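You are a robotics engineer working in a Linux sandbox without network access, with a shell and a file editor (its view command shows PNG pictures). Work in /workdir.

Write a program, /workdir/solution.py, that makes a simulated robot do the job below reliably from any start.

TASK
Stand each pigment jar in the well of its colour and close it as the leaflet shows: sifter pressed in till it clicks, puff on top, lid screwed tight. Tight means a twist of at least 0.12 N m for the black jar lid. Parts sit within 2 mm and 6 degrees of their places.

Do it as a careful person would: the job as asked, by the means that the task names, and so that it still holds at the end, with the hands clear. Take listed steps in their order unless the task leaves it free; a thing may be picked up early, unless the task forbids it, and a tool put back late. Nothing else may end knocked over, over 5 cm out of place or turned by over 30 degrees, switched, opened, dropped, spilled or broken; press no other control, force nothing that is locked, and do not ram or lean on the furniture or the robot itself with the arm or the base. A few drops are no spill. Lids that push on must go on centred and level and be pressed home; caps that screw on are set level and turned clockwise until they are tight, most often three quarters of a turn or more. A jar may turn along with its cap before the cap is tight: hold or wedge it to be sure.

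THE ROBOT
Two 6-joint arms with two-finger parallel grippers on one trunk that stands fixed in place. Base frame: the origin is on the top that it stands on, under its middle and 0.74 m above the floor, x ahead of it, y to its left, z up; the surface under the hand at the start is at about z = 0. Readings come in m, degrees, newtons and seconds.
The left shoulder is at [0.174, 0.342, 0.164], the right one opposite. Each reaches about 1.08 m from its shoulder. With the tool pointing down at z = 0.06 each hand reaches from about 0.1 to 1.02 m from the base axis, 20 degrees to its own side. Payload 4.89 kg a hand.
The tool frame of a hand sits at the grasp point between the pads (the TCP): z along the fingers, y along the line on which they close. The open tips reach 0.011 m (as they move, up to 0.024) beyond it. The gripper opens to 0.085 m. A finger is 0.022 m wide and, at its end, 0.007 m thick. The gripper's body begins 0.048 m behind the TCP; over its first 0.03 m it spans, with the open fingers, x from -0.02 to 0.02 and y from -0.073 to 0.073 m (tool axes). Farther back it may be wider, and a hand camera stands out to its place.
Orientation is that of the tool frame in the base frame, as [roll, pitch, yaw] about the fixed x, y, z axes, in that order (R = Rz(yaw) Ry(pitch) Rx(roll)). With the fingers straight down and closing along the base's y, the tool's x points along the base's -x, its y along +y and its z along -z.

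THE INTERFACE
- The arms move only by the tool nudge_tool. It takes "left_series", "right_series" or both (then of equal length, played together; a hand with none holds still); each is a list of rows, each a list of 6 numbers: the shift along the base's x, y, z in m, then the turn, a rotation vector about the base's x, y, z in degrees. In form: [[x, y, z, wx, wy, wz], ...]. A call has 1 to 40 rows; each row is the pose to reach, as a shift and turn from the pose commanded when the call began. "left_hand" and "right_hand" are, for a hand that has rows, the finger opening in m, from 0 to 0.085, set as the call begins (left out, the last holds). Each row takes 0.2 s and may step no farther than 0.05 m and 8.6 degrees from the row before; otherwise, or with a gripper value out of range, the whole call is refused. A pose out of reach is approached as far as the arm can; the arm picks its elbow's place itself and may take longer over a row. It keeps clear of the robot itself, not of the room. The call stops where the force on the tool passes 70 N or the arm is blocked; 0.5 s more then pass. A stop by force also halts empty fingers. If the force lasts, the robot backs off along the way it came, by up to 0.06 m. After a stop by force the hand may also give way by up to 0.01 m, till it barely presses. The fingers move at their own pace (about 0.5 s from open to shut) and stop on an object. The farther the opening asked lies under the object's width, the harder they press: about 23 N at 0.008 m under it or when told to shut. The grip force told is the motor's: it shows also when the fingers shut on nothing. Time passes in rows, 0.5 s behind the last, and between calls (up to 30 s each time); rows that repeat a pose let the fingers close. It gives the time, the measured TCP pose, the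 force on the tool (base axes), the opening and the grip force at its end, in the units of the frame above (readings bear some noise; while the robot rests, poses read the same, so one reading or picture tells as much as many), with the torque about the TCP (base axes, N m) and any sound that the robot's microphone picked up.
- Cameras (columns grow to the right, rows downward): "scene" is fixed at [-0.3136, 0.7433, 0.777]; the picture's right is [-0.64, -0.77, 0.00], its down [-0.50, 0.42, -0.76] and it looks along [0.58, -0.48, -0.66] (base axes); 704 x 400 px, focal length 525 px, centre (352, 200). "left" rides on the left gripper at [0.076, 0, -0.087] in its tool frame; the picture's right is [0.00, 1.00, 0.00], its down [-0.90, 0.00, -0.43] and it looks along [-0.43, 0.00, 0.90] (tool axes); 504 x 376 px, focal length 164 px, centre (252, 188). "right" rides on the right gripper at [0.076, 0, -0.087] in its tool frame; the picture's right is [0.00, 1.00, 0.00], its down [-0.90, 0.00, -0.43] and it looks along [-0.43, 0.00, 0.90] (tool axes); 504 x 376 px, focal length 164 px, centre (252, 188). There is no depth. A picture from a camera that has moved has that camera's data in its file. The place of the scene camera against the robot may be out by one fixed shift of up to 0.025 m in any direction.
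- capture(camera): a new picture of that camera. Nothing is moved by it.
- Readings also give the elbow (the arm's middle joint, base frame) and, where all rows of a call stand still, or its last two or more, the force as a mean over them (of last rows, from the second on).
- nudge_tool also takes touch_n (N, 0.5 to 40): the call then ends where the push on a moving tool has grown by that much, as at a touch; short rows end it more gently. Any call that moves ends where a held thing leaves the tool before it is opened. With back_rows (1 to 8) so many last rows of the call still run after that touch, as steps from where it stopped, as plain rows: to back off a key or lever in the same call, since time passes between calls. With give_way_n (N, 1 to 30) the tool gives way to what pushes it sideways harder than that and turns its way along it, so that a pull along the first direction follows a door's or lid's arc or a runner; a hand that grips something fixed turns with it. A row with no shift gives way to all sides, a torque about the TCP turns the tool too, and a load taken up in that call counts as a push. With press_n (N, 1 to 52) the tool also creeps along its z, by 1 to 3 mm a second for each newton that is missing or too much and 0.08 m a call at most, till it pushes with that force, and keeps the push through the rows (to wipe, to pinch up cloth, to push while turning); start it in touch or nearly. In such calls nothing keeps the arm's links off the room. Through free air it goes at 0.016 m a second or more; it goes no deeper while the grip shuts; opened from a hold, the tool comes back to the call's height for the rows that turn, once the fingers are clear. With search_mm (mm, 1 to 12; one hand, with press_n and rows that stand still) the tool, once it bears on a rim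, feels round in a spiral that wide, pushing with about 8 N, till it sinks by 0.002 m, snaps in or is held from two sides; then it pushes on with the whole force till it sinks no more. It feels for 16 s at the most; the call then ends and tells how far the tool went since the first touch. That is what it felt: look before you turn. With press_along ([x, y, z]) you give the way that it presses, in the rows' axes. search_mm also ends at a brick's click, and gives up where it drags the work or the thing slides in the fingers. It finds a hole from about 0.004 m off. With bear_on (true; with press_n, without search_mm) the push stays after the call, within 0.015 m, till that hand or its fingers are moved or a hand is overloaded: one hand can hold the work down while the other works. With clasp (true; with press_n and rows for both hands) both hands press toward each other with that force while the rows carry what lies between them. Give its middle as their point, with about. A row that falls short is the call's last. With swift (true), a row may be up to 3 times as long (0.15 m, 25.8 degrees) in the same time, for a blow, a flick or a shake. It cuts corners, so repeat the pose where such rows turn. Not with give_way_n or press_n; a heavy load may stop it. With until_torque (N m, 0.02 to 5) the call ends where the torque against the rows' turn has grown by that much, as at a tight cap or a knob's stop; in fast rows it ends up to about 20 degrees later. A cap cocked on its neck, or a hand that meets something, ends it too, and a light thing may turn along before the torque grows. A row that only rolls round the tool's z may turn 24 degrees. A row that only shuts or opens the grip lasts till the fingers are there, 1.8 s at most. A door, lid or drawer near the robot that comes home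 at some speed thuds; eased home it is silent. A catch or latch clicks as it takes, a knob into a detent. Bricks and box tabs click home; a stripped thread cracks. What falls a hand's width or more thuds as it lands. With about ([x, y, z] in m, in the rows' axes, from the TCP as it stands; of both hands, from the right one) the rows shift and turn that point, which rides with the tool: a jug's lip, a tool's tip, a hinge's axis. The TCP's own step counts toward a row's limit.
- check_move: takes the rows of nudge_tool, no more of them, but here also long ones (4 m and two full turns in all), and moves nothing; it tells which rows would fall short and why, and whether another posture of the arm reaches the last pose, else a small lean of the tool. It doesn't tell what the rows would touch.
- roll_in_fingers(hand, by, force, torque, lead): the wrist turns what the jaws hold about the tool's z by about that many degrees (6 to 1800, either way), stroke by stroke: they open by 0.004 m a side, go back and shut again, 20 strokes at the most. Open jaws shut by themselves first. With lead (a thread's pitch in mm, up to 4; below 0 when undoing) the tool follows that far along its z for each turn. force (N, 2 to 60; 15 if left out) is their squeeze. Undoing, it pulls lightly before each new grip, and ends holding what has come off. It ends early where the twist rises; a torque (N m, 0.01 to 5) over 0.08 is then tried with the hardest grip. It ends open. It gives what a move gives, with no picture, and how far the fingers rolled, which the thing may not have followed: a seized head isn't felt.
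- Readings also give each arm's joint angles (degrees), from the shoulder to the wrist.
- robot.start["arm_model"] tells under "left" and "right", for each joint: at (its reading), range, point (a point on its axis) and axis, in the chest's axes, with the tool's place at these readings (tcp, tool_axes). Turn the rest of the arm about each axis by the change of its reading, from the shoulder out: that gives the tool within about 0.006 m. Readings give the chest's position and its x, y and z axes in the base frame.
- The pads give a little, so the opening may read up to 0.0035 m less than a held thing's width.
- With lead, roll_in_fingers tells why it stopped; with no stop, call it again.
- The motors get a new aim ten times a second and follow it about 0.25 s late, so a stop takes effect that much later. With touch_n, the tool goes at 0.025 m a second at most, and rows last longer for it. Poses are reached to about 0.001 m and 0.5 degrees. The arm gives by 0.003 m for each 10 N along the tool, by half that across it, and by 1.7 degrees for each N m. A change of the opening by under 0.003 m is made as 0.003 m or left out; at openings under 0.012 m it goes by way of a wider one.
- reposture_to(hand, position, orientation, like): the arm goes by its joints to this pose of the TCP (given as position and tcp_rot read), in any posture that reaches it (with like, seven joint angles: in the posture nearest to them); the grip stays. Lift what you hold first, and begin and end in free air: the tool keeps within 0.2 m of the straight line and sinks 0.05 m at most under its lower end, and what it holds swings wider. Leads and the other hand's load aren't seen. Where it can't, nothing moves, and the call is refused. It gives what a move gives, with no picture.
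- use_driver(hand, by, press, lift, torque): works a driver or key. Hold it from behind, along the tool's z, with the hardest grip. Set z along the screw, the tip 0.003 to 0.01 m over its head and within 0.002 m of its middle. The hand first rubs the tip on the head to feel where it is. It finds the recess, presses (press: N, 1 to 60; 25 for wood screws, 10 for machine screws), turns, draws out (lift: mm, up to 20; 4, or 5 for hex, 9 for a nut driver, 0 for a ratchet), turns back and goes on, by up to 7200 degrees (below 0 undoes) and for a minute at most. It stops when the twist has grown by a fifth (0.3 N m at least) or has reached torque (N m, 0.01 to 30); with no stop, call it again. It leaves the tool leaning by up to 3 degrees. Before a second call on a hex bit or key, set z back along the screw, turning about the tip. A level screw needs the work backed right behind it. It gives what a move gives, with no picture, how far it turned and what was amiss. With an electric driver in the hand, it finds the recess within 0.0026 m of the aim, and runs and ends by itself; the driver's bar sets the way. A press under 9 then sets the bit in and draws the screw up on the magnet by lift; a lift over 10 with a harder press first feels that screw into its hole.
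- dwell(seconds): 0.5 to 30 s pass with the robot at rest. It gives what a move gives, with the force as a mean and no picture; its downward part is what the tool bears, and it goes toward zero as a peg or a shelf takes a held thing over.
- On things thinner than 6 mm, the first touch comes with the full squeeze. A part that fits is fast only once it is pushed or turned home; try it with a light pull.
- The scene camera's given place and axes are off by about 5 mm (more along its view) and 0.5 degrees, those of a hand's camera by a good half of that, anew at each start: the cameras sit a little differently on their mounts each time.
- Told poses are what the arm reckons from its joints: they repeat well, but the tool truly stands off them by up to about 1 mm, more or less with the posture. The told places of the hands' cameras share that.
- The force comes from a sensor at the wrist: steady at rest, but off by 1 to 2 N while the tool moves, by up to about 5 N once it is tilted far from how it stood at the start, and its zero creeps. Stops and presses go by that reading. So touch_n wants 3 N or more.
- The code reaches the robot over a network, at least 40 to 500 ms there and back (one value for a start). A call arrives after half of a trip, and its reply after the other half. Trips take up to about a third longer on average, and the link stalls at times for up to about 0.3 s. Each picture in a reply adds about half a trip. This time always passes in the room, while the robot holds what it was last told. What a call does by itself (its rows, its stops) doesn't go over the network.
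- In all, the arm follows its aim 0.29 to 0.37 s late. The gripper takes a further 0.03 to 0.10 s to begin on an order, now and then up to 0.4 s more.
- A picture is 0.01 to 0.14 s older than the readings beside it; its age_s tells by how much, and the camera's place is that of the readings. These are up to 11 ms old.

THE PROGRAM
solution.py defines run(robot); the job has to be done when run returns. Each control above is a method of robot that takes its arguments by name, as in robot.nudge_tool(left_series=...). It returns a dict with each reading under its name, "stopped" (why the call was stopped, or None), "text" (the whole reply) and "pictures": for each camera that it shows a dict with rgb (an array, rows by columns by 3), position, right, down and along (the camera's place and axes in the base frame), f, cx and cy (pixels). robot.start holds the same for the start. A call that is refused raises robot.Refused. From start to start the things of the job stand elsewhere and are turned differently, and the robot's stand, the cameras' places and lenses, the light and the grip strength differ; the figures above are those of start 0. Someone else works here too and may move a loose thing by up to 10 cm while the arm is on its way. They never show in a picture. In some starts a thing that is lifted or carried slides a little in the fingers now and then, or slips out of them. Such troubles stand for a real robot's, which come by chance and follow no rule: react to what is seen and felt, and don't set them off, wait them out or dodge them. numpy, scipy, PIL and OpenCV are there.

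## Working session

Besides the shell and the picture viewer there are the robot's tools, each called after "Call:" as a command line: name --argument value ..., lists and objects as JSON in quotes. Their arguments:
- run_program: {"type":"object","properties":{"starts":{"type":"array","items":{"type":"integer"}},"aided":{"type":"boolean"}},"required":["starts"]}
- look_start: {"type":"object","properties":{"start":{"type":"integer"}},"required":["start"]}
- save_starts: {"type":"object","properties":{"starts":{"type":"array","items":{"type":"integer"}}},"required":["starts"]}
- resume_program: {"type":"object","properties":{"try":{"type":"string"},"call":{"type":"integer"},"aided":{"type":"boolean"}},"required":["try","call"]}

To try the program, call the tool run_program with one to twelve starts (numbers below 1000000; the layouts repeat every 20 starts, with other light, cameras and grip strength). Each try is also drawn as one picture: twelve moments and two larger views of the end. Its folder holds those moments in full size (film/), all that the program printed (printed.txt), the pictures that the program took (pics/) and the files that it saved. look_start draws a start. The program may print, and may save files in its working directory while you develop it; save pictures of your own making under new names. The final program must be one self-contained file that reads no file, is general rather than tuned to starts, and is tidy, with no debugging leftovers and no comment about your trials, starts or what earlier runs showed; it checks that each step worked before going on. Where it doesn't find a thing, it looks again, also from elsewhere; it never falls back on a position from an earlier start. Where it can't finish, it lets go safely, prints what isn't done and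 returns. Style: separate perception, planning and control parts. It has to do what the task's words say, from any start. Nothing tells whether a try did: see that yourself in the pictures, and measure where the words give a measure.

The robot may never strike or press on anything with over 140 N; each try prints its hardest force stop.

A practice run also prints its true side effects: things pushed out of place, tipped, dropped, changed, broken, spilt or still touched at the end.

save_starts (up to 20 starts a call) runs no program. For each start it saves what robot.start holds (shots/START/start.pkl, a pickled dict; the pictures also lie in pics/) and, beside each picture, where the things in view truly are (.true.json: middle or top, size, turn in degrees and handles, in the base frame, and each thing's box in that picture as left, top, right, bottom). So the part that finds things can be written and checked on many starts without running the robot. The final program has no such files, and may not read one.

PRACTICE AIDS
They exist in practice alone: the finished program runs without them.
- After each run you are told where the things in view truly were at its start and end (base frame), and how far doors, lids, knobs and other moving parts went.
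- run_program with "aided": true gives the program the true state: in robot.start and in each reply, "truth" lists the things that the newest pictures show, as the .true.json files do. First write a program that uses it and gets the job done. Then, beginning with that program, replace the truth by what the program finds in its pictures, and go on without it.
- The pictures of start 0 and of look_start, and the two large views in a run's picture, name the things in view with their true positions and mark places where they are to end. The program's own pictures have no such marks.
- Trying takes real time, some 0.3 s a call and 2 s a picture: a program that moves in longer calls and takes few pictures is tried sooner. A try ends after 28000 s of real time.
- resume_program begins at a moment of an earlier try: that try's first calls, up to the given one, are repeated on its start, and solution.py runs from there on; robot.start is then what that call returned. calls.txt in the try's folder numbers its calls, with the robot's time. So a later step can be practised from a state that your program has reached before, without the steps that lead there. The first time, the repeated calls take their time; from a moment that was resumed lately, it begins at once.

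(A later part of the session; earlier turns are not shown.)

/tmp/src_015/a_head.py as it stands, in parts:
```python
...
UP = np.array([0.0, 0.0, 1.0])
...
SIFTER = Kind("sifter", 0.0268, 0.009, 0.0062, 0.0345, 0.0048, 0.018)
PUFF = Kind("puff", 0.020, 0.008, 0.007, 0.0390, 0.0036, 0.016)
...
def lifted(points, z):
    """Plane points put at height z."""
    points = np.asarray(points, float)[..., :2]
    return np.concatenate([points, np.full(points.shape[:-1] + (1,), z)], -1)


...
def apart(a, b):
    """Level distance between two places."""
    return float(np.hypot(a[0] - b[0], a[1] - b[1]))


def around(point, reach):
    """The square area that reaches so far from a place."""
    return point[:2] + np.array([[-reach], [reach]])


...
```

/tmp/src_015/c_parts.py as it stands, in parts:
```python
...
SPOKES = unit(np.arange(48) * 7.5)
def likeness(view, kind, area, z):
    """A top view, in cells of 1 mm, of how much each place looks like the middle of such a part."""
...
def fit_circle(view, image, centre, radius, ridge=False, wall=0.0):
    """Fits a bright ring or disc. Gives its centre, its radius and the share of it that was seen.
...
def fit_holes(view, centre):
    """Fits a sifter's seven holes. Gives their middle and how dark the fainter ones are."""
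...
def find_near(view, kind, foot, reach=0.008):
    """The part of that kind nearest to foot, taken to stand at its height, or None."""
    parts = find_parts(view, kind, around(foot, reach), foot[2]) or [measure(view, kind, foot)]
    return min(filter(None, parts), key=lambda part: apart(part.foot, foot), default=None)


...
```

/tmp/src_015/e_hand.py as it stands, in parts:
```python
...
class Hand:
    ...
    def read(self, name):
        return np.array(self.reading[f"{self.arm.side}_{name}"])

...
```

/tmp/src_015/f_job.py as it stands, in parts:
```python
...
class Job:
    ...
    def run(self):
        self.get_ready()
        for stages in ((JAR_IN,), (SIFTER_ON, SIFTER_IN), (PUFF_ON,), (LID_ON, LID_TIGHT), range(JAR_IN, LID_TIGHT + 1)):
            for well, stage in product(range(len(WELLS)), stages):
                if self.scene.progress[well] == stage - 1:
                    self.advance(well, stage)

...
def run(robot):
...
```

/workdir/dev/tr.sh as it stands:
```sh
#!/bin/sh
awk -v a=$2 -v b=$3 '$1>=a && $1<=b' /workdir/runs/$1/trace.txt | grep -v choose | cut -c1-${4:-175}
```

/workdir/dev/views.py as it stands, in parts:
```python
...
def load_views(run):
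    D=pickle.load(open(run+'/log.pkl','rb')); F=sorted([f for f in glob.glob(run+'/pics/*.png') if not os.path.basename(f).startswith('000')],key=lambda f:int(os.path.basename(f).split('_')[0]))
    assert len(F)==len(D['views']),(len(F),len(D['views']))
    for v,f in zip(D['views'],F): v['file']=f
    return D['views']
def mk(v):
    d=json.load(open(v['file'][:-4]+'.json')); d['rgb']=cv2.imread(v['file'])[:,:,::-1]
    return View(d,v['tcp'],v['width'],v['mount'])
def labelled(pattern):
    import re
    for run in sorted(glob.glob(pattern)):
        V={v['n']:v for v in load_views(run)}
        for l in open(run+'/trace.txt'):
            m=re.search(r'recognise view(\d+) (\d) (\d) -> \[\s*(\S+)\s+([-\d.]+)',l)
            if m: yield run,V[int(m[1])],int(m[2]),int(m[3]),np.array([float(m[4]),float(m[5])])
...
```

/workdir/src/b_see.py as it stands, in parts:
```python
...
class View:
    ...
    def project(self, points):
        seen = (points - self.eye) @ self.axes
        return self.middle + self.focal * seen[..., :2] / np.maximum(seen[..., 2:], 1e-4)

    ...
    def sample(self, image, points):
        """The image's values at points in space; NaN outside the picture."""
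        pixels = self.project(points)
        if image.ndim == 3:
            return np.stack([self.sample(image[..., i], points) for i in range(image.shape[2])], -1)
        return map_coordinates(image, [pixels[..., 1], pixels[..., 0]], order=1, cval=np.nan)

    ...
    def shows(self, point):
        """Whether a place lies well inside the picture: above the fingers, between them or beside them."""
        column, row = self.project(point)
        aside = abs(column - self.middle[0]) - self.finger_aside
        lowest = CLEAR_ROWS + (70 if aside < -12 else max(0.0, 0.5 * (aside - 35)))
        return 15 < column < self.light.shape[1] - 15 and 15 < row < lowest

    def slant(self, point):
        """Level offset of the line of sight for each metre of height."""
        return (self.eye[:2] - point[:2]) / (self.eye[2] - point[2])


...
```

```bash
cd /workdir && cat src/f_job.py
```

```text
# ======================================================================================
# The job
# ======================================================================================

EMPTY, JAR_IN, SIFTER_ON, SIFTER_IN, PUFF_ON, LID_ON, LID_TIGHT = range(7)
STEP_NAMES = ("not in its well", "no sifter", "sifter not pressed in", "no puff", "no lid", "lid not tight")
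STACK_TOPS = (0.032, 0.038, 0.0435, 0.0435, 0.047, 0.056, 0.056)
BROUGHT = {JAR_IN: JAR, SIFTER_ON: SIFTER, PUFF_ON: PUFF, LID_ON: LID}
ATTEMPTS = 8
TIGHT = 0.24            # N m, twice what is asked for
THREAD_TURN = 1070.0    # from a lid that rests on the neck to one that is down


@dataclass
class Load:
    """A part in the fingers: its foot in the tool's frame, and the pose that it was taken in."""
    part: Part
    offset: np.ndarray
    taken: Pose

    def pose_for(self, foot, like):
        return replace(like, tcp=foot - like.axes @ self.offset)


class Job:
    def __init__(self, robot):
        self.hands = [Hand(robot, side) for side in ("right", "left")]
        self.hand = None
        self.load = None
        self.scene = Scene()
        self.searches = 0
        self.in_doubt = False     # whether the well at hand may be otherwise than last seen
        self.failed_grasps = []
        self.failed_stances = []
        self.lid_turns = [0.0] * len(WELLS)
        self.reasons = {}

    # ---- the order of work ----

    def run(self):
        self.get_ready()
        for stages in ((JAR_IN,), (SIFTER_ON, SIFTER_IN), (PUFF_ON,), (LID_ON, LID_TIGHT), range(JAR_IN, LID_TIGHT + 1)):
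            for well, stage in product(range(len(WELLS)), stages):
                if self.scene.progress[well] == stage - 1:
                    self.advance(well, stage)

    def advance(self, well, stage):
        """Brings a well to the next stage, trying again after a setback."""
        step = {SIFTER_IN: self.press, LID_TIGHT: self.screw}.get(stage, self.bring)
        self.failed_grasps, self.failed_stances = [], []
        self.in_doubt = well in self.reasons
        for _ in range(ATTEMPTS):
            try:
                if not (self.in_doubt and self.take_stock(well, stage)):
                    step(well)
                self.scene.progress[well] = stage
                self.reasons.pop(well, None)
                return
            except Setback as setback:
                self.reasons[well] = str(setback)
                self.let_go()
                if isinstance(setback, DeadEnd):
                    return

    def let_go(self):
        """Puts back what the hand holds, opens it and lifts it clear."""
        load, self.load = self.load, None
        if not self.hand:
            return
        with suppress(Setback):
            if load and self.hand.hold_force:
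                self.put_back(load)
        with suppress(Setback):
            self.hand.release(min(0.085, float(self.hand.read("width")) + FINGER_ROOM))
            self.hand.rise(0.11)

    def finish(self):
        """Leaves the hands clear and tells what is not done."""
        self.let_go()
        with suppress(Setback):
            self.rest()
        names = self.scene.block.colours if self.scene.block else list(HUES)
        for well, progress in enumerate(self.scene.progress):
            if progress < LID_TIGHT:
                print(f"Not done: {names[well]} jar, {STEP_NAMES[progress]} ({self.reasons.get(well, 'not begun')}).")
        if min(self.scene.progress) == LID_TIGHT:
            print("All five jars stand in their wells, closed tight.")

    # ---- the two arms ----

    def get_ready(self):
        """Clears the table of both arms, then lets each calibrate its camera and look over its tray."""
        for self.hand in self.hands:
            x, y, z = self.hand.pose.tcp
            self.hand.travel(replace(self.hand.pose, tcp=np.array([min(x, 0.40), y, max(z, 0.25)])))
            self.rest()
        for hand in list(self.hands):
            self.use(hand)
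            if self.calibrate_camera():
                self.survey(hand.arm.lookouts()[0])
            else:
                self.hands.remove(hand)
        if not self.hands:
            raise Setback("no camera could be calibrated on the block")

    def rest(self):
        if self.hand:
            self.hand.rise(0.12)
            self.hand.travel(*self.hand.arm.way_to_rest(), opening=0.085)
            self.hand = None

    def use(self, hand):
        if hand is not self.hand:
            self.rest()
            self.hand = hand
            hand.travel(*hand.arm.way_to_rest()[-2::-1])

    def choose(self, options):
        """Takes up the arm with the cheapest option within its reach; options(arm) lists (cost, poses...)."""
        lists = {hand: sorted(options(hand.arm), key=lambda option: option[0]) for hand in self.hands}
        for hand in sorted(self.hands, key=lambda hand: lists[hand][0][0] + 0.6 * (hand is not self.hand)):
            for cost, *poses in lists[hand][:24]:
                if cost < 14:
                    self.use(hand)
                    way = [stop for pose in poses for stop in (pose.shifted(UP * 0.05), pose, pose.shifted(UP * 0.05))]
                    if hand.reaches(way):
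                        return poses
        raise Setback("neither arm can get there")

    def stand_over(self, well, height, leans=(0,)):
        """Takes up an arm that can hold its TCP at that height over a well. Gives the pose."""
        point = lifted(self.scene.axes[well], height)
        pose, = self.choose(lambda arm: self.scene.stances(arm, point, self.failed_stances, leans))
        self.failed_stances.append(pose.yaw)
        return pose

    def cruising(self, pose, kind):
        """The pose at the height at which a part in the fingers clears everything on the table."""
        top = STACK_TOPS[min(LID_TIGHT, max(self.scene.progress) + 1)]
        height = grasp_pose(kind, UP * (top + 0.016), pose.yaw, pose.lean).tcp[2]
        return replace(pose, tcp=lifted(pose.tcp, height))

    # ---- looking ----

    def look_from(self, pose, opening=None):
        self.hand.travel(pose, opening=opening)
        return self.hand.look()

    def look_down(self, pose, kind, point, opening=None, unlike=None):
        """Looks at a point from as nearly above it as is safe, with the hand turned as in pose."""
        high = self.cruising(pose, kind)
        self.hand.rise(high.tcp[2])
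        sights = self.scene.sights(self.hand.arm, high, point, unlike)[:12]
        return self.look_from(next((sight for sight in sights if self.hand.reaches([sight])), high), opening)

    def survey(self, pose):
        view = self.look_from(pose, 0.085)
        self.scene.update(view, WORK_AREA)
        return view

    def lookouts(self):
        """The arm's lookouts, with the hand turned otherwise from one search to the next."""
        self.searches += 1
        return self.hand.arm.lookouts((25, 0, -25)[self.searches % 3])

    def seek_block(self):
        """Looks for the block, from one place after another."""
        own, *others = self.lookouts()
        self.hand.rise(0.11)
        for pose in others + [own]:
            fit = self.hand.reaches([pose]) and find_block(self.look_from(pose, 0.085), self.scene.block)
            if fit:
                return self.scene.set_block(fit[0])
        raise Setback("the block was not found")

    def calibrate_camera(self):
        """Finds how the hand's camera sits on its mount, from views of the block. Tells whether it did."""
        for _ in range(3):
            with suppress(Setback):
                self.seek_block()
                views = [self.look_from(pose) for pose in self.scene.calibration_poses(self.hand.arm)
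                         if self.hand.reaches([pose])]
                sightings = [(view, fit) for view in views if (fit := find_block(view, self.scene.block))]
                if len(sightings) >= 5:
                    mount, block, misfit = calibrate(sightings)
                    if misfit < 0.0005:
                        self.hand.mount = mount
                        self.scene.set_block(block)
                        return True
        return False

    def seek_part(self, kind, well):
        """The loose part of a kind that suits a well and lies nearest; where none is known, both arms look."""
        def known():
            return [part for part in self.scene.loose
                    if part.kind is kind and part.colour in ("", self.scene.block.colours[well])]

        for hand in sorted(self.hands, key=lambda hand: (hand.arm.side == "left") != (kind in (JAR, SIFTER))):
            if not known():
                self.use(hand)
                hand.rise(0.11)
                for pose in self.lookouts():
                    if not known() and hand.reaches([pose]):
                        self.scene.add_strays(self.survey(pose), kind, well)
        if not known():
            raise DeadEnd(f"no loose {kind.name} was found")
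        return min(known(), key=lambda part: apart(part.foot, self.scene.axes[well]))

    def recognise(self, view, well, stage):
        """The axis of a well if the view shows the well at that stage, else None."""
        axis = self.scene.axes[well]
        if stage == EMPTY:
            fit = find_block(view, self.scene.block)
            if fit:
                self.scene.set_block(fit[0])
            return fit and self.scene.axes[well]
        if stage == PUFF_ON:
            return find_padded_neck(view, axis)
        kind, height = {JAR_IN: (JAR, JAR.seat), SIFTER_ON: (SIFTER, SIFTER.seat), SIFTER_IN: (SIFTER, SIFTER_HOME),
                        LID_ON: (LID, LID.seat), LID_TIGHT: (LID, LID_HOME)}[stage]
        part = find_near(view, kind, lifted(axis, height))
        return part.foot[:2] if part and part.colour in ("", self.scene.block.colours[well]) else None

    def inspect(self, well, stage, pose, opening=None, leeway=0.006):
        """Looks down on a well, checks that it is at that stage and where it was, and gives its axis."""
        expected, kind = self.scene.axes[well], self.load.part.kind if self.load else SIFTER
        self.in_doubt = True
        view = self.look_down(pose, kind, lifted(expected, STACK_TOPS[stage]), opening)
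        axis = self.recognise(view, well, stage)
        if axis is None or apart(axis, expected) > leeway:
            raise Setback("the well does not look as it should")
        self.scene.axes[well] = axis
        return axis

    def take_stock(self, well, stage):
        """After a setback: finds the block anew, and any stray part. Tells whether a part brought is in its place."""
        self.use(self.hand or self.hands[0])
        self.seek_block()
        pose = self.stand_over(well, 0.08, (0, 10, 20))
        view = self.look_down(pose, LID, lifted(self.scene.axes[well], STACK_TOPS[stage]), 0.06)
        fit = find_block(view, self.scene.block)
        if fit:
            self.scene.set_block(fit[0])
        self.in_doubt = False
        if stage not in BROUGHT:
            return False
        axis = self.recognise(view, well, stage)
        if axis is not None and apart(axis, self.scene.axes[well]) < 0.0025:
            self.scene.forget(axis)
            return True
        self.scene.update(view, WORK_AREA)
        self.scene.add_strays(view, BROUGHT[stage], well)
        return False

    # ---- carrying a part ----

    def bring(self, well):
        """Fetches the next part for a well and sets it into its place."""
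        stage = self.scene.progress[well]
        kind = BROUGHT[stage + 1]
        part = self.seek_part(kind, well)
        self.scene.forget(part.foot)
        seat = Part(kind, lifted(self.scene.axes[well], kind.seat), self.scene.block.yaw)
        pick, place = self.choose(lambda arm: self.scene.transfers(arm, part, seat, self.failed_grasps))
        self.take(*self.approach(part, pick))
        axis = self.inspect(well, stage, place)
        if kind is JAR:
            place = replace(place, yaw=place.yaw + wrap(self.scene.block.yaw - place.yaw, 90))
        self.set_down(lifted(axis, kind.seat), place, STACK_TOPS[stage] if stage else BLOCK_TOP)
        self.inspect(well, stage + 1, place, leeway=0.0025)

    def approach(self, part, pick):
        """Brings the open fingers over a part and measures it from two sides. Gives it and the grasp."""
        kind, scene = part.kind, self.scene
        clearance = UP * (max(0.04, part.foot[2] + kind.height + 0.012) - part.foot[2] - kind.bite)
        far = self.look_down(pick, kind, part.foot + UP * kind.mark, kind.width + FINGER_ROOM, pick.shifted(clearance))
        scene.update(far, around(part.foot, 0.11))
        seen = find_near(far, kind, part.foot)
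        if not seen or seen.colour != part.colour or abs(wrap(seen.yaw - part.yaw, 90)) > 10:
            raise Setback(f"the {kind.name} was moved")
        yaw = pick.yaw + (wrap(seen.yaw - pick.yaw, 90) if kind is JAR else 0)
        grasp = grasp_pose(kind, seen.foot, yaw, pick.lean)
        if scene.crowding(grasp, seen) > 0.002 and not self.failed_grasps:
            self.failed_grasps.append(yaw)
            raise Setback(f"something is in the way of the {kind.name}")

        above = grasp.shifted(clearance)
        self.hand.travel(self.cruising(above, kind), above)
        near = self.hand.look()
        again = find_near(near, kind, seen.foot)
        foot = again and triangulate(kind, (far, seen.foot), (near, again.foot))
        if not again or not -0.003 < foot[2] < part.foot[2] + 0.008:
            scene.forget(seen.foot)
            raise Setback(f"the {kind.name} was moved")
        return replace(seen, foot=foot), grasp_pose(kind, foot, yaw, pick.lean)

    def take(self, part, grasp):
        """Sinks over a part, grips it and lifts it."""
        hand = self.hand
        hand.travel(replace(grasp, tcp=lifted(grasp.tcp, hand.height)))
        if hand.lower(grasp.tcp[2], 0.003) and hand.height > grasp.tcp[2] + 0.0015:
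            self.failed_grasps.append(grasp.yaw)
            raise Setback(f"the fingers met something beside the {part.kind.name}")
        hand.grip(part.kind)
        offset = hand.rotation.inv().apply(part.foot - hand.read("position")) * [1, 0, 1]
        self.load, self.in_doubt = Load(part, offset, grasp), True
        self.scene.forget(part.foot)
        hand.rise(self.cruising(grasp, part.kind).tcp[2])

    def set_down(self, seat, place, rim):
        """Lowers the load past a rim at that height onto its seat, and lets go.

        A touch at the wrong height means that the part has slid in the fingers or stands on the rim.
        """
        hand, kind = self.hand, self.load.part.kind
        above = self.load.pose_for(lifted(seat, rim + 0.010), place)
        hand.travel(self.cruising(above, kind), above)
        goal = self.load.pose_for(seat, place).tcp[2]
        bears = hand.lower(goal - 0.004, 0.0012, slack=0.0052 + place.lean * 0.00005)
        self.note("set", bears, hand.height - goal)
        if not bears or hand.height > goal + (0.0025 if place.lean < 8 else 0.0045):
            raise Setback(f"the {kind.name} did not go into its place")
        hand.release(kind.width + FINGER_ROOM)
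        self.load = None

    def put_back(self, load):
        """Stands a load where it was taken from, or failing that, on whatever lies beneath."""
        hand, back = self.hand, load.pose_for(load.part.foot, load.taken)
        with suppress(Setback):
            high = self.cruising(back, load.part.kind)
            hand.rise(high.tcp[2])
            hand.travel(high, back.shifted(UP * 0.02))
            self.scene.add(load.part)
        if hand.hold_force:
            hand.lower(back.tcp[2] - 0.012, 0.0015, slack=0.014)

    def note(self, *what):
        pass

    # ---- closing a jar ----

    def press(self, well):
        """Presses the sifter in with the shut fingers till it clicks."""
        top = SIFTER.seat + SIFTER.height + tip_reach(0.0)
        pose = self.stand_over(well, top)
        pose = replace(pose, tcp=lifted(self.inspect(well, SIFTER_ON, pose, 0.0), top))
        hand = self.hand
        hand.travel(self.cruising(pose, SIFTER), pose.shifted(UP * 0.005))
        hand.sounds = ""
        for force in (22.0, 34.0):
            bears = hand.lower(top - 0.018, 0.0015, force, slack=0.02)
            sunk = top - hand.height
            self.note("press", -sunk, hand.sounds)
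            hand.rise(top + 0.008)
            if "snap" in hand.sounds or "click" in hand.sounds:
                return
        if not (bears and 0.0005 < sunk < 0.003):
            raise Setback("the sifter did not click")

    def screw(self, well):
        """Turns the lid down, stroke by stroke, till it is tight."""
        def grip_pose(yaw):
            down = LID_PITCH * np.clip(self.lid_turns[well], 0, THREAD_TURN) / 360
            return grasp_pose(LID, lifted(axis, LID.seat - down), yaw, 0)

        axis = self.scene.axes[well]
        pose = self.stand_over(well, grip_pose(0).tcp[2])
        axis = self.inspect(well, LID_ON if self.lid_turns[well] < THREAD_TURN / 2 else LID_TIGHT, pose,
                            LID.width + FINGER_ROOM)
        hand = self.hand
        first, last = self.scene.sweep(hand.arm, pose)
        hand.travel(self.cruising(grip_pose(first), LID), grip_pose(first).shifted(UP * 0.018))
        if hand.lower(grip_pose(first).tcp[2], 0.003):
            raise Setback("the fingers met something beside the lid")
        while True:
            angle, torque = self.stroke(first - last, THREAD_TURN - self.lid_turns[well])
            self.note("stroke", angle, self.lid_turns[well] + angle, torque)
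            if torque >= TIGHT and self.lid_turns[well] + angle < THREAD_TURN - 200:
                hand.twist(-angle, 8.0)
                raise Setback("the lid jammed before it was down")
            self.lid_turns[well] += angle
            hand.release(LID.width + FINGER_ROOM, lift=0.0012)
            if torque >= TIGHT:
                break
            if self.lid_turns[well] > 2 * THREAD_TURN:
                raise Setback("the lid turns without getting tight")
            hand.twist(-angle, 20.0)
            hand.travel(grip_pose(first))
        self.inspect(well, LID_TIGHT, hand.pose)

    def stroke(self, span, to_go):
        """Grips the lid and turns it by span at most, slowly near the thread's end. Gives the angle and twist."""
        hand = self.hand
        zero = hand.read("torque")[2]
        hand.grip(LID)
        angle, stopped = hand.twist(span, 16.0 if span < to_go - 150 else 8.0, press_n=4.0, until_torque=0.07)
        torque = hand.read("torque")[2] - zero
        while (stopped or torque > 0.08) and torque < TIGHT and angle < span + 10:
            angle += hand.twist(float(np.interp(torque, [0.13, 0.2], [5.0, 1.2])), 2.5)[0]
            torque = hand.read("torque")[2] - zero
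        return angle, torque


def run(robot):
    job = Job(robot)
    try:
        job.run()
    except Setback as setback:
        print(f"Stopped: {setback}.")
    finally:
        job.finish()
```

```bash
cd /workdir && cat dev/views.py dev/t_conf.py dev/t_puff.py dev/ed.py dev/z_trace.py dev/build.sh dev/crops.py; ls runs | tail -30
```

```text
import pickle,glob,json,sys,warnings,os
warnings.filterwarnings('ignore')
exec(''.join(open(f).read() for f in sorted(glob.glob('/workdir/src/[a-d]_*.py'))))
np.set_printoptions(suppress=True,linewidth=200,precision=4)
def load_views(run):
    D=pickle.load(open(run+'/log.pkl','rb')); F=sorted([f for f in glob.glob(run+'/pics/*.png') if not os.path.basename(f).startswith('000')],key=lambda f:int(os.path.basename(f).split('_')[0]))
    assert len(F)==len(D['views']),(len(F),len(D['views']))
    for v,f in zip(D['views'],F): v['file']=f
    return D['views']
def mk(v):
    d=json.load(open(v['file'][:-4]+'.json')); d['rgb']=cv2.imread(v['file'])[:,:,::-1]
    return View(d,v['tcp'],v['width'],v['mount'])
def labelled(pattern):
    import re
    for run in sorted(glob.glob(pattern)):
        V={v['n']:v for v in load_views(run)}
        for l in open(run+'/trace.txt'):
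            m=re.search(r'recognise view(\d+) (\d) (\d) -> \[\s*(\S+)\s+([-\d.]+)',l)
            if m: yield run,V[int(m[1])],int(m[2]),int(m[3]),np.array([float(m[4]),float(m[5])])
if __name__=='__main__':
    V=load_views(sys.argv[1]); print(' '.join(v['file'] for v in V if str(v['n']) in sys.argv[2:]))
exec(open('/workdir/dev/views.py').read().split("if __name__")[0])
import collections
K={0:JAR,1:SIFTER,2:PUFF,3:PUFF,4:LID}; n=collections.Counter(); bad=[]; conf=collections.Counter()
for run,v,well,stage,ax in labelled(sys.argv[1]):
    view=mk(v); n[stage]+=1
    for s,(k,z) in {1:(JAR,JAR.seat),2:(SIFTER,SIFTER.seat),5:(LID,LID.seat)}.items(): conf[stage,s]+=bool(find_near(view,k,lifted(ax,z)))
    conf[stage,4]+=find_padded_neck(view,ax) is not None
    t=[t for t in v['truth'] or [] if t['name'].startswith('jar block')]
    if not t or stage not in K: continue
    sc=Scene(); sc.set_block(Block(np.array(t[0]['centre'][:2]),t[0]['yaw'])); sc.axes[well]=ax
    sc.add_strays(view,K[stage],well)
    for p in sc.loose: bad.append((run[5:],v['n'],stage,p.kind.name,p.foot.round(3).tolist(),round(apart(p.foot,ax),3)))
for st in sorted(n): print(st,n[st],[conf[st,s] for s in (1,2,4,5)])
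print(len(bad)); [print(b) for b in bad[:12]]
exec(open('/workdir/dev/views.py').read().split("if __name__")[0])
R=[]
for run in sorted(glob.glob(sys.argv[1])):
    for v in load_views(run):
        ps=[t for t in v['truth'] or [] if t['name'].startswith('sponge') and t['centre'][2]<0.02 and t['tilt']<3]
        if not ps or not np.any(v['mount']) or v['by'][-1] not in ('approach','survey'): continue
        view=mk(v)
        for t in ps:
            foot=np.array([*t['centre'][:2],t['foot_top_z'][0]])
            if not view.shows(foot+UP*.008): continue
            s=view.slant(foot); n=np.hypot(*s)
            if n>1.1: continue
            p=find_near(view,PUFF,foot)
            e=(p.foot-foot)[:2]*1000 if p else np.array([np.nan]*2)
            R.append((n,e@s/n,np.cross(s/n,e),v['by'][-1]=='survey'))
R=np.array(R)
for sv in (0,1):
  for a,b in ((0,.15),(.15,.3),(.3,.45),(.45,.6),(.6,1.1)):
    r=R[(R[:,0]>=a)&(R[:,0]<b)&(R[:,3]==sv)]
    if len(r): print(sv,a,b,len(r),'none',np.isnan(r[:,1]).sum(),'along %.2f sd %.2f max %.2f  across %.2f sd %.2f'%(np.nanmean(r[:,1]),np.nanstd(r[:,1]),np.nanmax(abs(r[:,1])),np.nanmean(r[:,2]),np.nanstd(r[:,2])))
def sub(f,old,new,cnt=1):
    s=open(f).read(); assert old in s,(f,old[:60]); open(f,'w').write(s.replace(old,new,cnt))
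def between(f,a,b,new):
    s=open(f).read(); i=s.index(a); j=s.index(b,i) if b else len(s); open(f,'w').write(s[:i]+new+s[j:])
A,B,C,D,E,F=['/workdir/src/%s.py'%n for n in 'a_head b_see c_parts d_plan e_hand f_job'.split()]


# ---------------- development tracing (never in the final file) ----------------
import pickle as _pickle, time as _time, functools as _ft, traceback as _tb
np.set_printoptions(suppress=True, linewidth=200, precision=4)
_T = open('trace.txt', 'w'); _LOG = []; _S = dict(n=0, t=0.0, truth=None, pics=0)
def _fmt(x):
    if isinstance(x, Pose): return 'Pose(%.4f %.4f %.4f y%.0f l%.0f)' % (*x.tcp, x.yaw, x.lean)
    if isinstance(x, Part): return '%s%s(%.4f %.4f %.4f y%.0f)' % (x.colour, x.kind.name, *x.foot, x.yaw)
    if isinstance(x, Kind): return x.name
    if isinstance(x, View): return 'view%d' % x.n
    if isinstance(x, Block): return 'Block(%.4f %.4f y%.1f)' % (*x.centre, x.yaw)
    if isinstance(x, Hand): return x.arm.side
    if isinstance(x, (float, np.floating)): return '%.4f' % x
    if isinstance(x, (list, tuple)): return '[' + ', '.join(map(_fmt, x[:12])) + ']'
    if isinstance(x, np.ndarray) and x.size > 9: return 'arr'
    if callable(x): return 'fn'
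    return str(x)
def _say(*a):
    print('%4d %6.1f' % (_S['n'], _S['t']), *[x if isinstance(x, str) else _fmt(x) for x in a], file=_T, flush=True)
class _Rec:
    def __init__(s, r): s._r = r; s.start = r.start; s.Refused = r.Refused
    def __getattr__(s, name):
        f = getattr(s._r, name)
        def g(**k):
            o = f(**k); _S['n'] += 1; _S['t'] = o.get('t', _S['t'])
            if o.get('truth'): _S['truth'] = o['truth']
            ex = [l for l in o['text'].split('\n') if not l.startswith(('left', 'right', 'chest', 't:', 'truth'))]
            if name == 'check_move':
                if 'every row' not in o['text']: _say('   CHECK', o['text'][:170].replace('\n', ' '))
            elif name != 'capture' and ex and not (len(ex) == 1 and ('changed by as much' in ex[0] or 'torque grew' in ex[0] or ex[0].startswith('mean'))): _say('   TEXT', ' | '.join(ex)[:220])
            _LOG.append(dict(n=_S['n'], name=name, args=k, out={a: b for a, b in o.items() if a not in ('pictures', 'arm_model')}))
            return o
        return g
_VIEWS = []
_look = Hand.look
def _look2(self):
    v = _look(self); v.n = _S['n']; _S['pics'] += 1
    _VIEWS.append(dict(n=v.n, side=self.arm.side, tcp=v.tcp, mount=self.mount.copy(), width=float(self.read('width')), truth=_S['truth'], by=[f.name for f in _tb.extract_stack()[-9:-1] if f.name not in ('w', 'look_from', 'look_down')][-2:]))
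    return v
Hand.look = _look2
def _wrap(owner, name, pre=False):
    f = getattr(owner, name) if owner else globals()[name]
    @_ft.wraps(f)
    def w(*a, **k):
        args = a[1:] if owner else a
        if pre: _say(name, *args)
        try: r = f(*a, **k)
        except Setback as e:
            if not getattr(e, 'told', 0): _say('!! SETBACK in', name, str(e)); e.told = 1
            raise
        if not pre: _say('  ', name, *args, '->', r)
        return r
    if owner: setattr(owner, name, w)
    else: globals()[name] = w
for _n in ('bring', 'press', 'screw', 'let_go', 'put_back', 'seek_block', 'calibrate_camera', 'take', 'set_down', 'survey'): _wrap(Job, _n, True)
for _n in ('choose', 'approach', 'recognise', 'take_stock', 'seek_part'): _wrap(Job, _n)
_cal = calibrate
def calibrate(s):
    r = _cal(s); _say('   calibrate', len(s), r[0][:3] * 1000, r[0][3:], r[2] * 1000); return r
Job.note = lambda self, *a: _say('  ', *a)
_run = run
def run(robot):
    t0 = _time.process_time()
    try: _run(_Rec(robot))
    except BaseException: _say(_tb.format_exc()); raise
    finally:
        _pickle.dump(dict(log=_LOG, views=_VIEWS), open('log.pkl', 'wb'))
        print('calls', _S['n'], 'pics', _S['pics'], 'robot s', round(_S['t']), 'cpu', round(_time.process_time() - t0), 'setbacks', open('trace.txt').read().count('SETBACK'))
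#!/bin/sh
cd /workdir; cat src/[a-f]_*.py > /tmp/core.py; cp /tmp/core.py solution.py
[ "$1" = final ] || cat dev/z_trace.py >> solution.py
python -m py_compile solution.py && (python -m pyflakes /tmp/core.py 2>/dev/null; wc -l /tmp/core.py)
exec(open('/workdir/dev/views.py').read().split("if __name__")[0])
V={v['n']:v for v in load_views(sys.argv[1])}; out=[]; H=45
for spec in sys.argv[2:]:
    ns,p=spec.split('@'); p=np.array(eval(p))
    for n in ns.split(','):
        if int(n) not in V: continue
        v=V[int(n)]; c,r=mk(v).project(p).astype(int); im=cv2.copyMakeBorder(cv2.imread(v['file']),H,H,H,H,0)[r:r+2*H,c:c+2*H]
        im=cv2.resize(im,(270,270),interpolation=cv2.INTER_CUBIC); cv2.putText(im,n,(4,16),0,.6,(0,255,0),2); out.append(im)
while len(out)%5: out.append(out[0]*0)
cv2.imwrite('/tmp/m.png',np.vstack([np.hstack(out[i:i+5]) for i in range(0,len(out),5)]))
011_start5
012_start20
012_start21
012_start22
012_start24
012_start26
012_start29
012_start34
012_start39
013_start0
014_start1
014_start10
014_start14
014_start2
014_start3
014_start4
014_start6
014_start7
015_start11
015_start12
015_start13
015_start15
015_start16
015_start17
015_start18
015_start19
015_start27
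015_start5
015_start8
015_start9
```

```bash
cd /workdir && cat > /tmp/t.py <<'EOF'
exec(open('/workdir/dev/views.py').read().split("if __name__")[0])
V={v['n']:v for v in load_views('runs/015_start13')}
for n,p in [(429,(0.3183,0.1984,.043)),(453,(0.3183,0.1984,.043)),(466,(0.3183,0.1984,.043)),(481,(0.3183,0.1984,.043)),(504,(0.3183,0.1984,.043)),(525,(0.3183,0.1984,.043)),(510,(0.4157,0.0578,0))]:
    view=mk(V[n]); foot=np.array(p)
    ts=[(t['name'],np.round(t['centre'],4).tolist(),t['tilt'],t['foot_top_z']) for t in V[n]['truth'] or [] if t['name'].startswith('sponge') and apart(t['centre'],foot)<0.03]
    area=around(foot,0.018)+np.array([[-.02],[.02]])
    sc=likeness(view,PUFF,area,foot[2]+PUFF.mark)[20:-20,20:-20]
    pk=np.unravel_index(sc.argmax(),sc.shape); 
    mark=foot+UP*PUFF.mark
    middle = mark + np.r_[SPOKES[::3] * 0.003, SPOKES[1::3] * 0.006]
    print(n,ts,'like',sc.max().round(3),area[0]+(np.array(pk)+20)*.001,'slant',view.slant(mark),[np.median(view.sample(i,middle)).round(3) for i in (view.light,view.warm,view.vivid)],np.median(view.light[:205]))
    for im in (np.exp(view.light),view.tan):
        print('    ',fit_circle(view,im,mark,.01,False,PUFF.height))
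EOF
python /tmp/t.py; python dev/crops.py runs/015_start13 429,453,466,481,504,525@0.3183,0.1984,0.048 510@0.4157,0.0578,0.008
```

```text
429 [('sponge puff', [0.318, 0.198, 0.045], 11, [0.038, 0.051])] like 1.311 [0.3153 0.1994] slant [ 0.0057 -0.0033] [np.float32(5.476), np.float32(0.108), np.float32(0.088)] 5.196133
     (array([0.3188, 0.1991, 0.05  ]), np.float64(0.010168041365720434), np.float64(0.6458333333333334))
     (array([0.318 , 0.1983, 0.05  ]), np.float64(0.009930207742009907), np.float64(0.8958333333333334))
453 [('sponge puff', [0.318, 0.198, 0.045], 11, [0.038, 0.051])] like 1.257 [0.3163 0.1984] slant [-0.0087 -0.0181] [np.float32(5.534), np.float32(0.112), np.float32(0.091)] 5.4724326
     (array([0.3187, 0.1988, 0.05  ]), np.float64(0.010092316788365543), np.float64(0.7291666666666666))
     (array([0.3177, 0.1983, 0.05  ]), np.float64(0.010089308235160386), np.float64(0.7916666666666666))
466 [('sponge puff', [0.318, 0.198, 0.045], 11, [0.038, 0.051])] like 1.281 [0.3163 0.1984] slant [ 0.004  -0.0003] [np.float32(5.453), np.float32(0.112), np.float32(0.09)] 5.171185
     (array([0.3189, 0.1989, 0.05  ]), np.float64(0.010032903102313643), np.float64(0.7291666666666666))
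     (array([0.3182, 0.1983, 0.05  ]), np.float64(0.00993974265989035), np.float64(0.8958333333333334))
481 [('sponge puff', [0.318, 0.198, 0.045], 11, [0.038, 0.051])] like 1.197 [0.3163 0.1984] slant [ 0.0272 -0.0095] [np.float32(5.462), np.float32(0.109), np.float32(0.089)] 5.179677
     (array([0.319 , 0.1991, 0.05  ]), np.float64(0.010093534527606644), np.float64(0.6875))
     (array([0.3183, 0.1982, 0.05  ]), np.float64(0.009875716460336772), np.float64(0.8333333333333334))
504 [('sponge puff', [0.318, 0.198, 0.045], 11, [0.038, 0.051])] like 1.274 [0.3153 0.1984] slant [-0.0247 -0.0206] [np.float32(5.483), np.float32(0.116), np.float32(0.094)] 5.3798113
     (array([0.3186, 0.1988, 0.05  ]), np.float64(0.010049318739963242), np.float64(0.7291666666666666))
     (array([0.3179, 0.1982, 0.05  ]), np.float64(0.009993860112653047), np.float64(0.8958333333333334))
525 [('sponge puff', [0.318, 0.198, 0.045], 11, [0.038, 0.051])] like 1.265 [0.3163 0.1984] slant [ 0.0034 -0.0028] [np.float32(5.459), np.float32(0.11), np.float32(0.09)] 5.176207
     (array([0.3191, 0.1986, 0.05  ]), np.float64(0.010065838472352071), np.float64(0.7083333333333334))
     (array([0.3182, 0.198 , 0.05  ]), np.float64(0.009901162763927187), np.float64(0.8958333333333334))
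510 [('sponge puff', [0.416, 0.058, 0.004], 180, [0.0, 0.008])] like 0.52 [0.4167 0.0588] slant [-0.4356  0.2594] [np.float32(5.318), np.float32(0.294), np.float32(0.208)] 5.0893536
     (array([0.4161, 0.0584, 0.007 ]), np.float64(0.00949068767196234), np.float64(1.0))
     (array([0.4162, 0.0584, 0.007 ]), np.float64(0.00947205474732623), np.float64(1.0))
```

View /tmp/m.png

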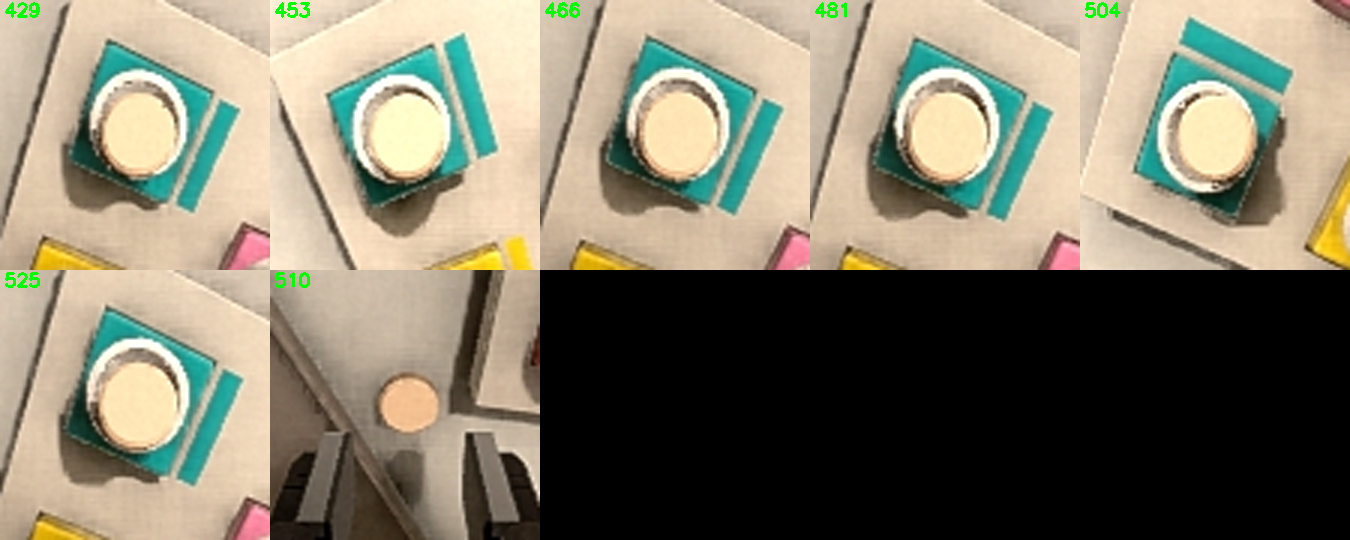

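```bash
cd /workdir && cat > /tmp/t.py <<'EOF'
exec(open('/workdir/dev/views.py').read().split("if __name__")[0])
V={v['n']:v for v in load_views('runs/015_start13')}
view=mk(V[510])
for z in (0,.004,.008):
    foot=np.array([0.4157,0.0578,0.]); foot=foot+np.append(view.slant(foot+UP*.007),1)*z
    print(z,find_near(view,PUFF,foot),view.shows(foot+UP*.007),view.project(foot+UP*.007),view.finger_aside,[fit_circle(view,im,foot+UP*.007,.01,False,PUFF.height) for im in (np.exp(view.light),view.tan)])
EOF
python /tmp/t.py; dev/tr.sh 015_start13 415 560 170
```

```text
0 Part(kind=Kind(name='puff', width=0.02, height=0.008, mark=0.007, seat=0.039, bite=0.0036, squeeze=0.016), foot=array([0.4162, 0.0584, 0.    ]), yaw=0.0, colour='') True [250.2559 191.0451] 20.242033898305085 [(array([0.4161, 0.0584, 0.007 ]), np.float64(0.00949068767196234), np.float64(1.0)), (array([0.4162, 0.0584, 0.007 ]), np.float64(0.00947205474732623), np.float64(1.0))]
0.004 Part(kind=Kind(name='puff', width=0.02, height=0.008, mark=0.007, seat=0.039, bite=0.0036, squeeze=0.016), foot=array([0.4144, 0.0594, 0.004 ]), yaw=0.0, colour='') True [250.2559 191.0451] 20.242033898305085 [(array([0.4144, 0.0594, 0.011 ]), np.float64(0.009218922405457413), np.float64(0.9629629629629629)), (array([0.4144, 0.0594, 0.011 ]), np.float64(0.009207573687256195), np.float64(1.0))]
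0.008 None True [250.2559 191.0451] 20.242033898305085 [(array([0.4127, 0.0604, 0.015 ]), np.float64(0.0089471248730642), np.float64(0.9629629629629629)), (array([0.4127, 0.0604, 0.015 ]), np.float64(0.008926045247940297), np.float64(1.0))]
 419  744.8    recognise view419 2 3 -> [0.3161 0.1987]
 419  744.8 set_down [0.3161 0.1987 0.039 ] Pose(0.3164 0.1984 0.0661 y345 l0) 0.0435
 420  747.1    TEXT stopped in row 7 (left hand): the held thing left the tool; the commanded pose is now the measured one
 420  747.1 !! SETBACK in set_down the part slipped out of the fingers
 420  747.1 let_go
 422  750.6 seek_block
 429  757.8    recognise view429 2 4 -> None
 429  757.8    take_stock 2 4 -> False
 429  757.8 bring 2
 429  757.8    seek_part puff 2 -> puff(0.4424 -0.1429 0.0080 y0)
 435  770.0    approach puff(0.4424 -0.1429 0.0080 y0) Pose(0.4424 -0.1429 0.0351 y315 l0) -> [puff(0.4413 -0.1410 0.0080 y0), Pose(0.4413 -0.1410 0.0351 y315 l0)]
 435  770.0 take puff(0.4413 -0.1410 0.0080 y0) Pose(0.4413 -0.1410 0.0351 y315 l0)
 442  783.3    recognise view442 2 3 -> [0.3111 0.2067]
 442  783.3 !! SETBACK in bring the well does not look as it should
 442  783.3 let_go
 442  783.3 put_back Load(part=Part(kind=Kind(name='puff', width=0.02, height=0.008, mark=0.007, seat=0.039, bite=0.0036, squeeze=0.016), foot=array([ 0.4413, -0.141 ,  0
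 446  796.2 seek_block
 453  804.9    recognise view453 2 4 -> None
 453  804.9    take_stock 2 4 -> False
 453  804.9 bring 2
 453  804.9    seek_part puff 2 -> puff(0.4413 -0.1410 0.0080 y0)
 459  816.2    approach puff(0.4413 -0.1410 0.0080 y0) Pose(0.4413 -0.1410 0.0351 y315 l0) -> [puff(0.4418 -0.1413 0.0080 y0), Pose(0.4418 -0.1413 0.0351 y315 l0)]
 459  816.2 take puff(0.4418 -0.1413 0.0080 y0) Pose(0.4418 -0.1413 0.0351 y315 l0)
 466  829.4    recognise view466 2 3 -> [0.3106 0.2062]
 466  829.4 !! SETBACK in bring the well does not look as it should
 466  829.4 let_go
 466  829.4 put_back Load(part=Part(kind=Kind(name='puff', width=0.02, height=0.008, mark=0.007, seat=0.039, bite=0.0036, squeeze=0.016), foot=array([ 0.4418, -0.1413,  0
 470  842.3 seek_block
 477  850.8    recognise view477 2 4 -> None
 477  850.8    take_stock 2 4 -> False
 477  850.8 bring 2
 477  850.8    seek_part puff 2 -> puff(0.3183 0.1985 0.0430 y0)
 481  857.7 !! SETBACK in approach the puff was moved
 481  857.7 let_go
 483  861.7 bring 2
 483  861.7    seek_part puff 2 -> puff(0.4418 -0.1413 0.0080 y0)
 489  870.6    approach puff(0.4418 -0.1413 0.0080 y0) Pose(0.4418 -0.1413 0.0351 y315 l0) -> [puff(0.4416 -0.1416 0.0080 y0), Pose(0.4416 -0.1416 0.0351 y315 l0)]
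 489  870.6 take puff(0.4416 -0.1416 0.0080 y0) Pose(0.4416 -0.1416 0.0351 y315 l0)
 495  882.7    TEXT stopped in row 10 (left hand): the held thing left the tool; the commanded pose is now the measured one
 495  882.7 !! SETBACK in bring the part slipped out of the fingers
 495  882.7 let_go
 497  885.8 seek_block
 504  896.0    recognise view504 2 4 -> None
 504  896.0    take_stock 2 4 -> False
 504  896.0 bring 2
 504  896.0    seek_part puff 2 -> puff(0.4117 0.0647 0.0080 y0)
 510  907.6 !! SETBACK in approach the puff was moved
 510  907.6 let_go
 512  911.6 bring 2
 512  911.6    seek_part puff 2 -> puff(0.3777 -0.1760 0.0080 y0)
 518  919.8    approach puff(0.3777 -0.1760 0.0080 y0) Pose(0.3777 -0.1760 0.0351 y315 l0) -> [puff(0.3774 -0.1758 0.0080 y0), Pose(0.3774 -0.1758 0.0351 y315 l0)]
 518  919.8 take puff(0.3774 -0.1758 0.0080 y0) Pose(0.3774 -0.1758 0.0351 y315 l0)
 525  933.2    recognise view525 2 3 -> [0.3108 0.2062]
 525  933.2 !! SETBACK in bring the well does not look as it should
 525  933.2 let_go
 525  933.2 put_back Load(part=Part(kind=Kind(name='puff', width=0.02, height=0.008, mark=0.007, seat=0.039, bite=0.0036, squeeze=0.016), foot=array([ 0.3774, -0.1758,  0
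 529  946.3 seek_block
 536  955.6    recognise view536 2 4 -> None
 536  955.6    take_stock 2 4 -> False
 536  955.6 bring 2
 536  955.6    seek_part puff 2 -> puff(0.3185 0.1986 0.0430 y0)
 542  967.5    approach puff(0.3185 0.1986 0.0430 y0) Pose(0.3185 0.1986 0.0701 y345 l0) -> [puff(0.3183 0.1980 0.0413 y0), Pose(0.3183 0.1980 0.0684 y345 l0)]
 542  967.5 take puff(0.3183 0.1980 0.0413 y0) Pose(0.3183 0.1980 0.0684 y345 l0)
 549  978.0    recognise view549 2 3 -> [0.316  0.1987]
 549  978.0 set_down [0.316  0.1987 0.039 ] Pose(0.3155 0.1990 0.0661 y345 l0) 0.0435
 551  984.7    set True 0.0011
 556  990.5    recognise view556 2 4 -> [0.3158 0.1989]
 556  990.5 bring 3
 556  990.5    seek_part puff 3 -> puff(0.3774 -0.1758 0.0080 y0)
```

```bash
cd /workdir && cat > /tmp/t.py <<'EOF'
exec(open('/workdir/dev/views.py').read().split("if __name__")[0])
from multiprocessing import Pool
def one(run):
    R=[]
    for _,v,well,stage,ax in labelled(run):
        if stage not in (2,3,4): continue
        view=mk(v); mark=lifted(ax,SIFTER.seat+SIFTER.mark)
        m,d=fit_holes(view,mark)
        mid=mark + np.r_[SPOKES[::3] * 0.003, SPOKES[1::3] * 0.006]
        R.append((stage,np.linalg.norm(view.eye-mark),np.hypot(*view.slant(mark)),d,np.median(view.sample(view.warm,mid)),apart(m,ax),int(run.split('start')[1]),v['n']))
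    return R
with Pool(8) as p: R=np.array(sum(p.map(one,sorted(glob.glob('runs/01[45]_start*'))),[]))
for st in (2,3,4):
    r=R[R[:,0]==st]; print(st,len(r)); print(np.percentile(r[:,1:6],[0,2,10,50,90,98,100],axis=0))
r=R[R[:,0]<4]; print(r[np.argsort(r[:,3])[:10]])
EOF
nproc; time python /tmp/t.py
```

```text
2
2 198
[[ 0.1262  0.002   0.1988 -0.1397  0.0001]
 [ 0.1274  0.0045  0.2097 -0.0978  0.0001]
 [ 0.1318  0.0083  0.2496 -0.068   0.0001]
 [ 0.1362  0.0176  0.576  -0.0204  0.0001]
 [ 0.1406  0.0299  0.8644  0.      0.0001]
 [ 0.1433  0.0394  0.9954  0.      0.0001]
 [ 0.1436  0.1909  1.0576  0.0001  0.0001]]
3 103
[[ 0.1284  0.003   0.0964 -0.1166  0.0001]
 [ 0.1337  0.0052  0.1041 -0.1019  0.0001]
 [ 0.1353  0.0082  0.2027 -0.0607  0.0001]
 [ 0.1436  0.018   0.4693 -0.0127  0.0001]
 [ 0.1487  0.0298  0.721   0.      0.0001]
 [ 0.1511  0.0821  0.9208  0.0666  0.0063]
 [ 0.1516  0.1911  0.9574  0.0962  0.0075]]
4 199
[[0.1297 0.0019 0.0089 0.1013 0.0049]
 [0.1346 0.0043 0.0153 0.1349 0.005 ]
 [0.1397 0.0084 0.0225 0.1974 0.0084]
 [0.1481 0.0162 0.0389 0.2811 0.0088]
 [0.1528 0.025  0.0651 0.3202 0.0091]
 [0.1564 0.0294 0.0881 0.3745 0.0092]
 [0.1609 0.1862 0.1042 0.4182 0.0092]]
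[[  3.       0.1466   0.0781   0.0964   0.0672   0.0065  13.     525.    ]
 [  3.       0.1472   0.0775   0.0968   0.0672   0.0065  13.     466.    ]
 [  3.       0.147    0.0823   0.1012   0.0962   0.0075  13.     442.    ]
 [  3.       0.1439   0.0093   0.1752  -0.0334   0.0001   4.     441.    ]
 [  3.       0.1443   0.0135   0.1778  -0.029    0.0001   4.     462.    ]
 [  3.       0.1448   0.0142   0.1816  -0.0003   0.0001   4.     483.    ]
 [  3.       0.1447   0.0099   0.1833  -0.0075   0.0001   4.     420.    ]
 [  3.       0.143    0.0361   0.1852  -0.0319   0.0001   1.     423.    ]
 [  3.       0.1429   0.0233   0.1955  -0.0434   0.0001   1.     402.    ]
 [  3.       0.1433   0.0316   0.1964  -0.0484   0.0001   1.     465.    ]]
real	0m27.850s
user	0m51.490s
sys	0m2.577s
```

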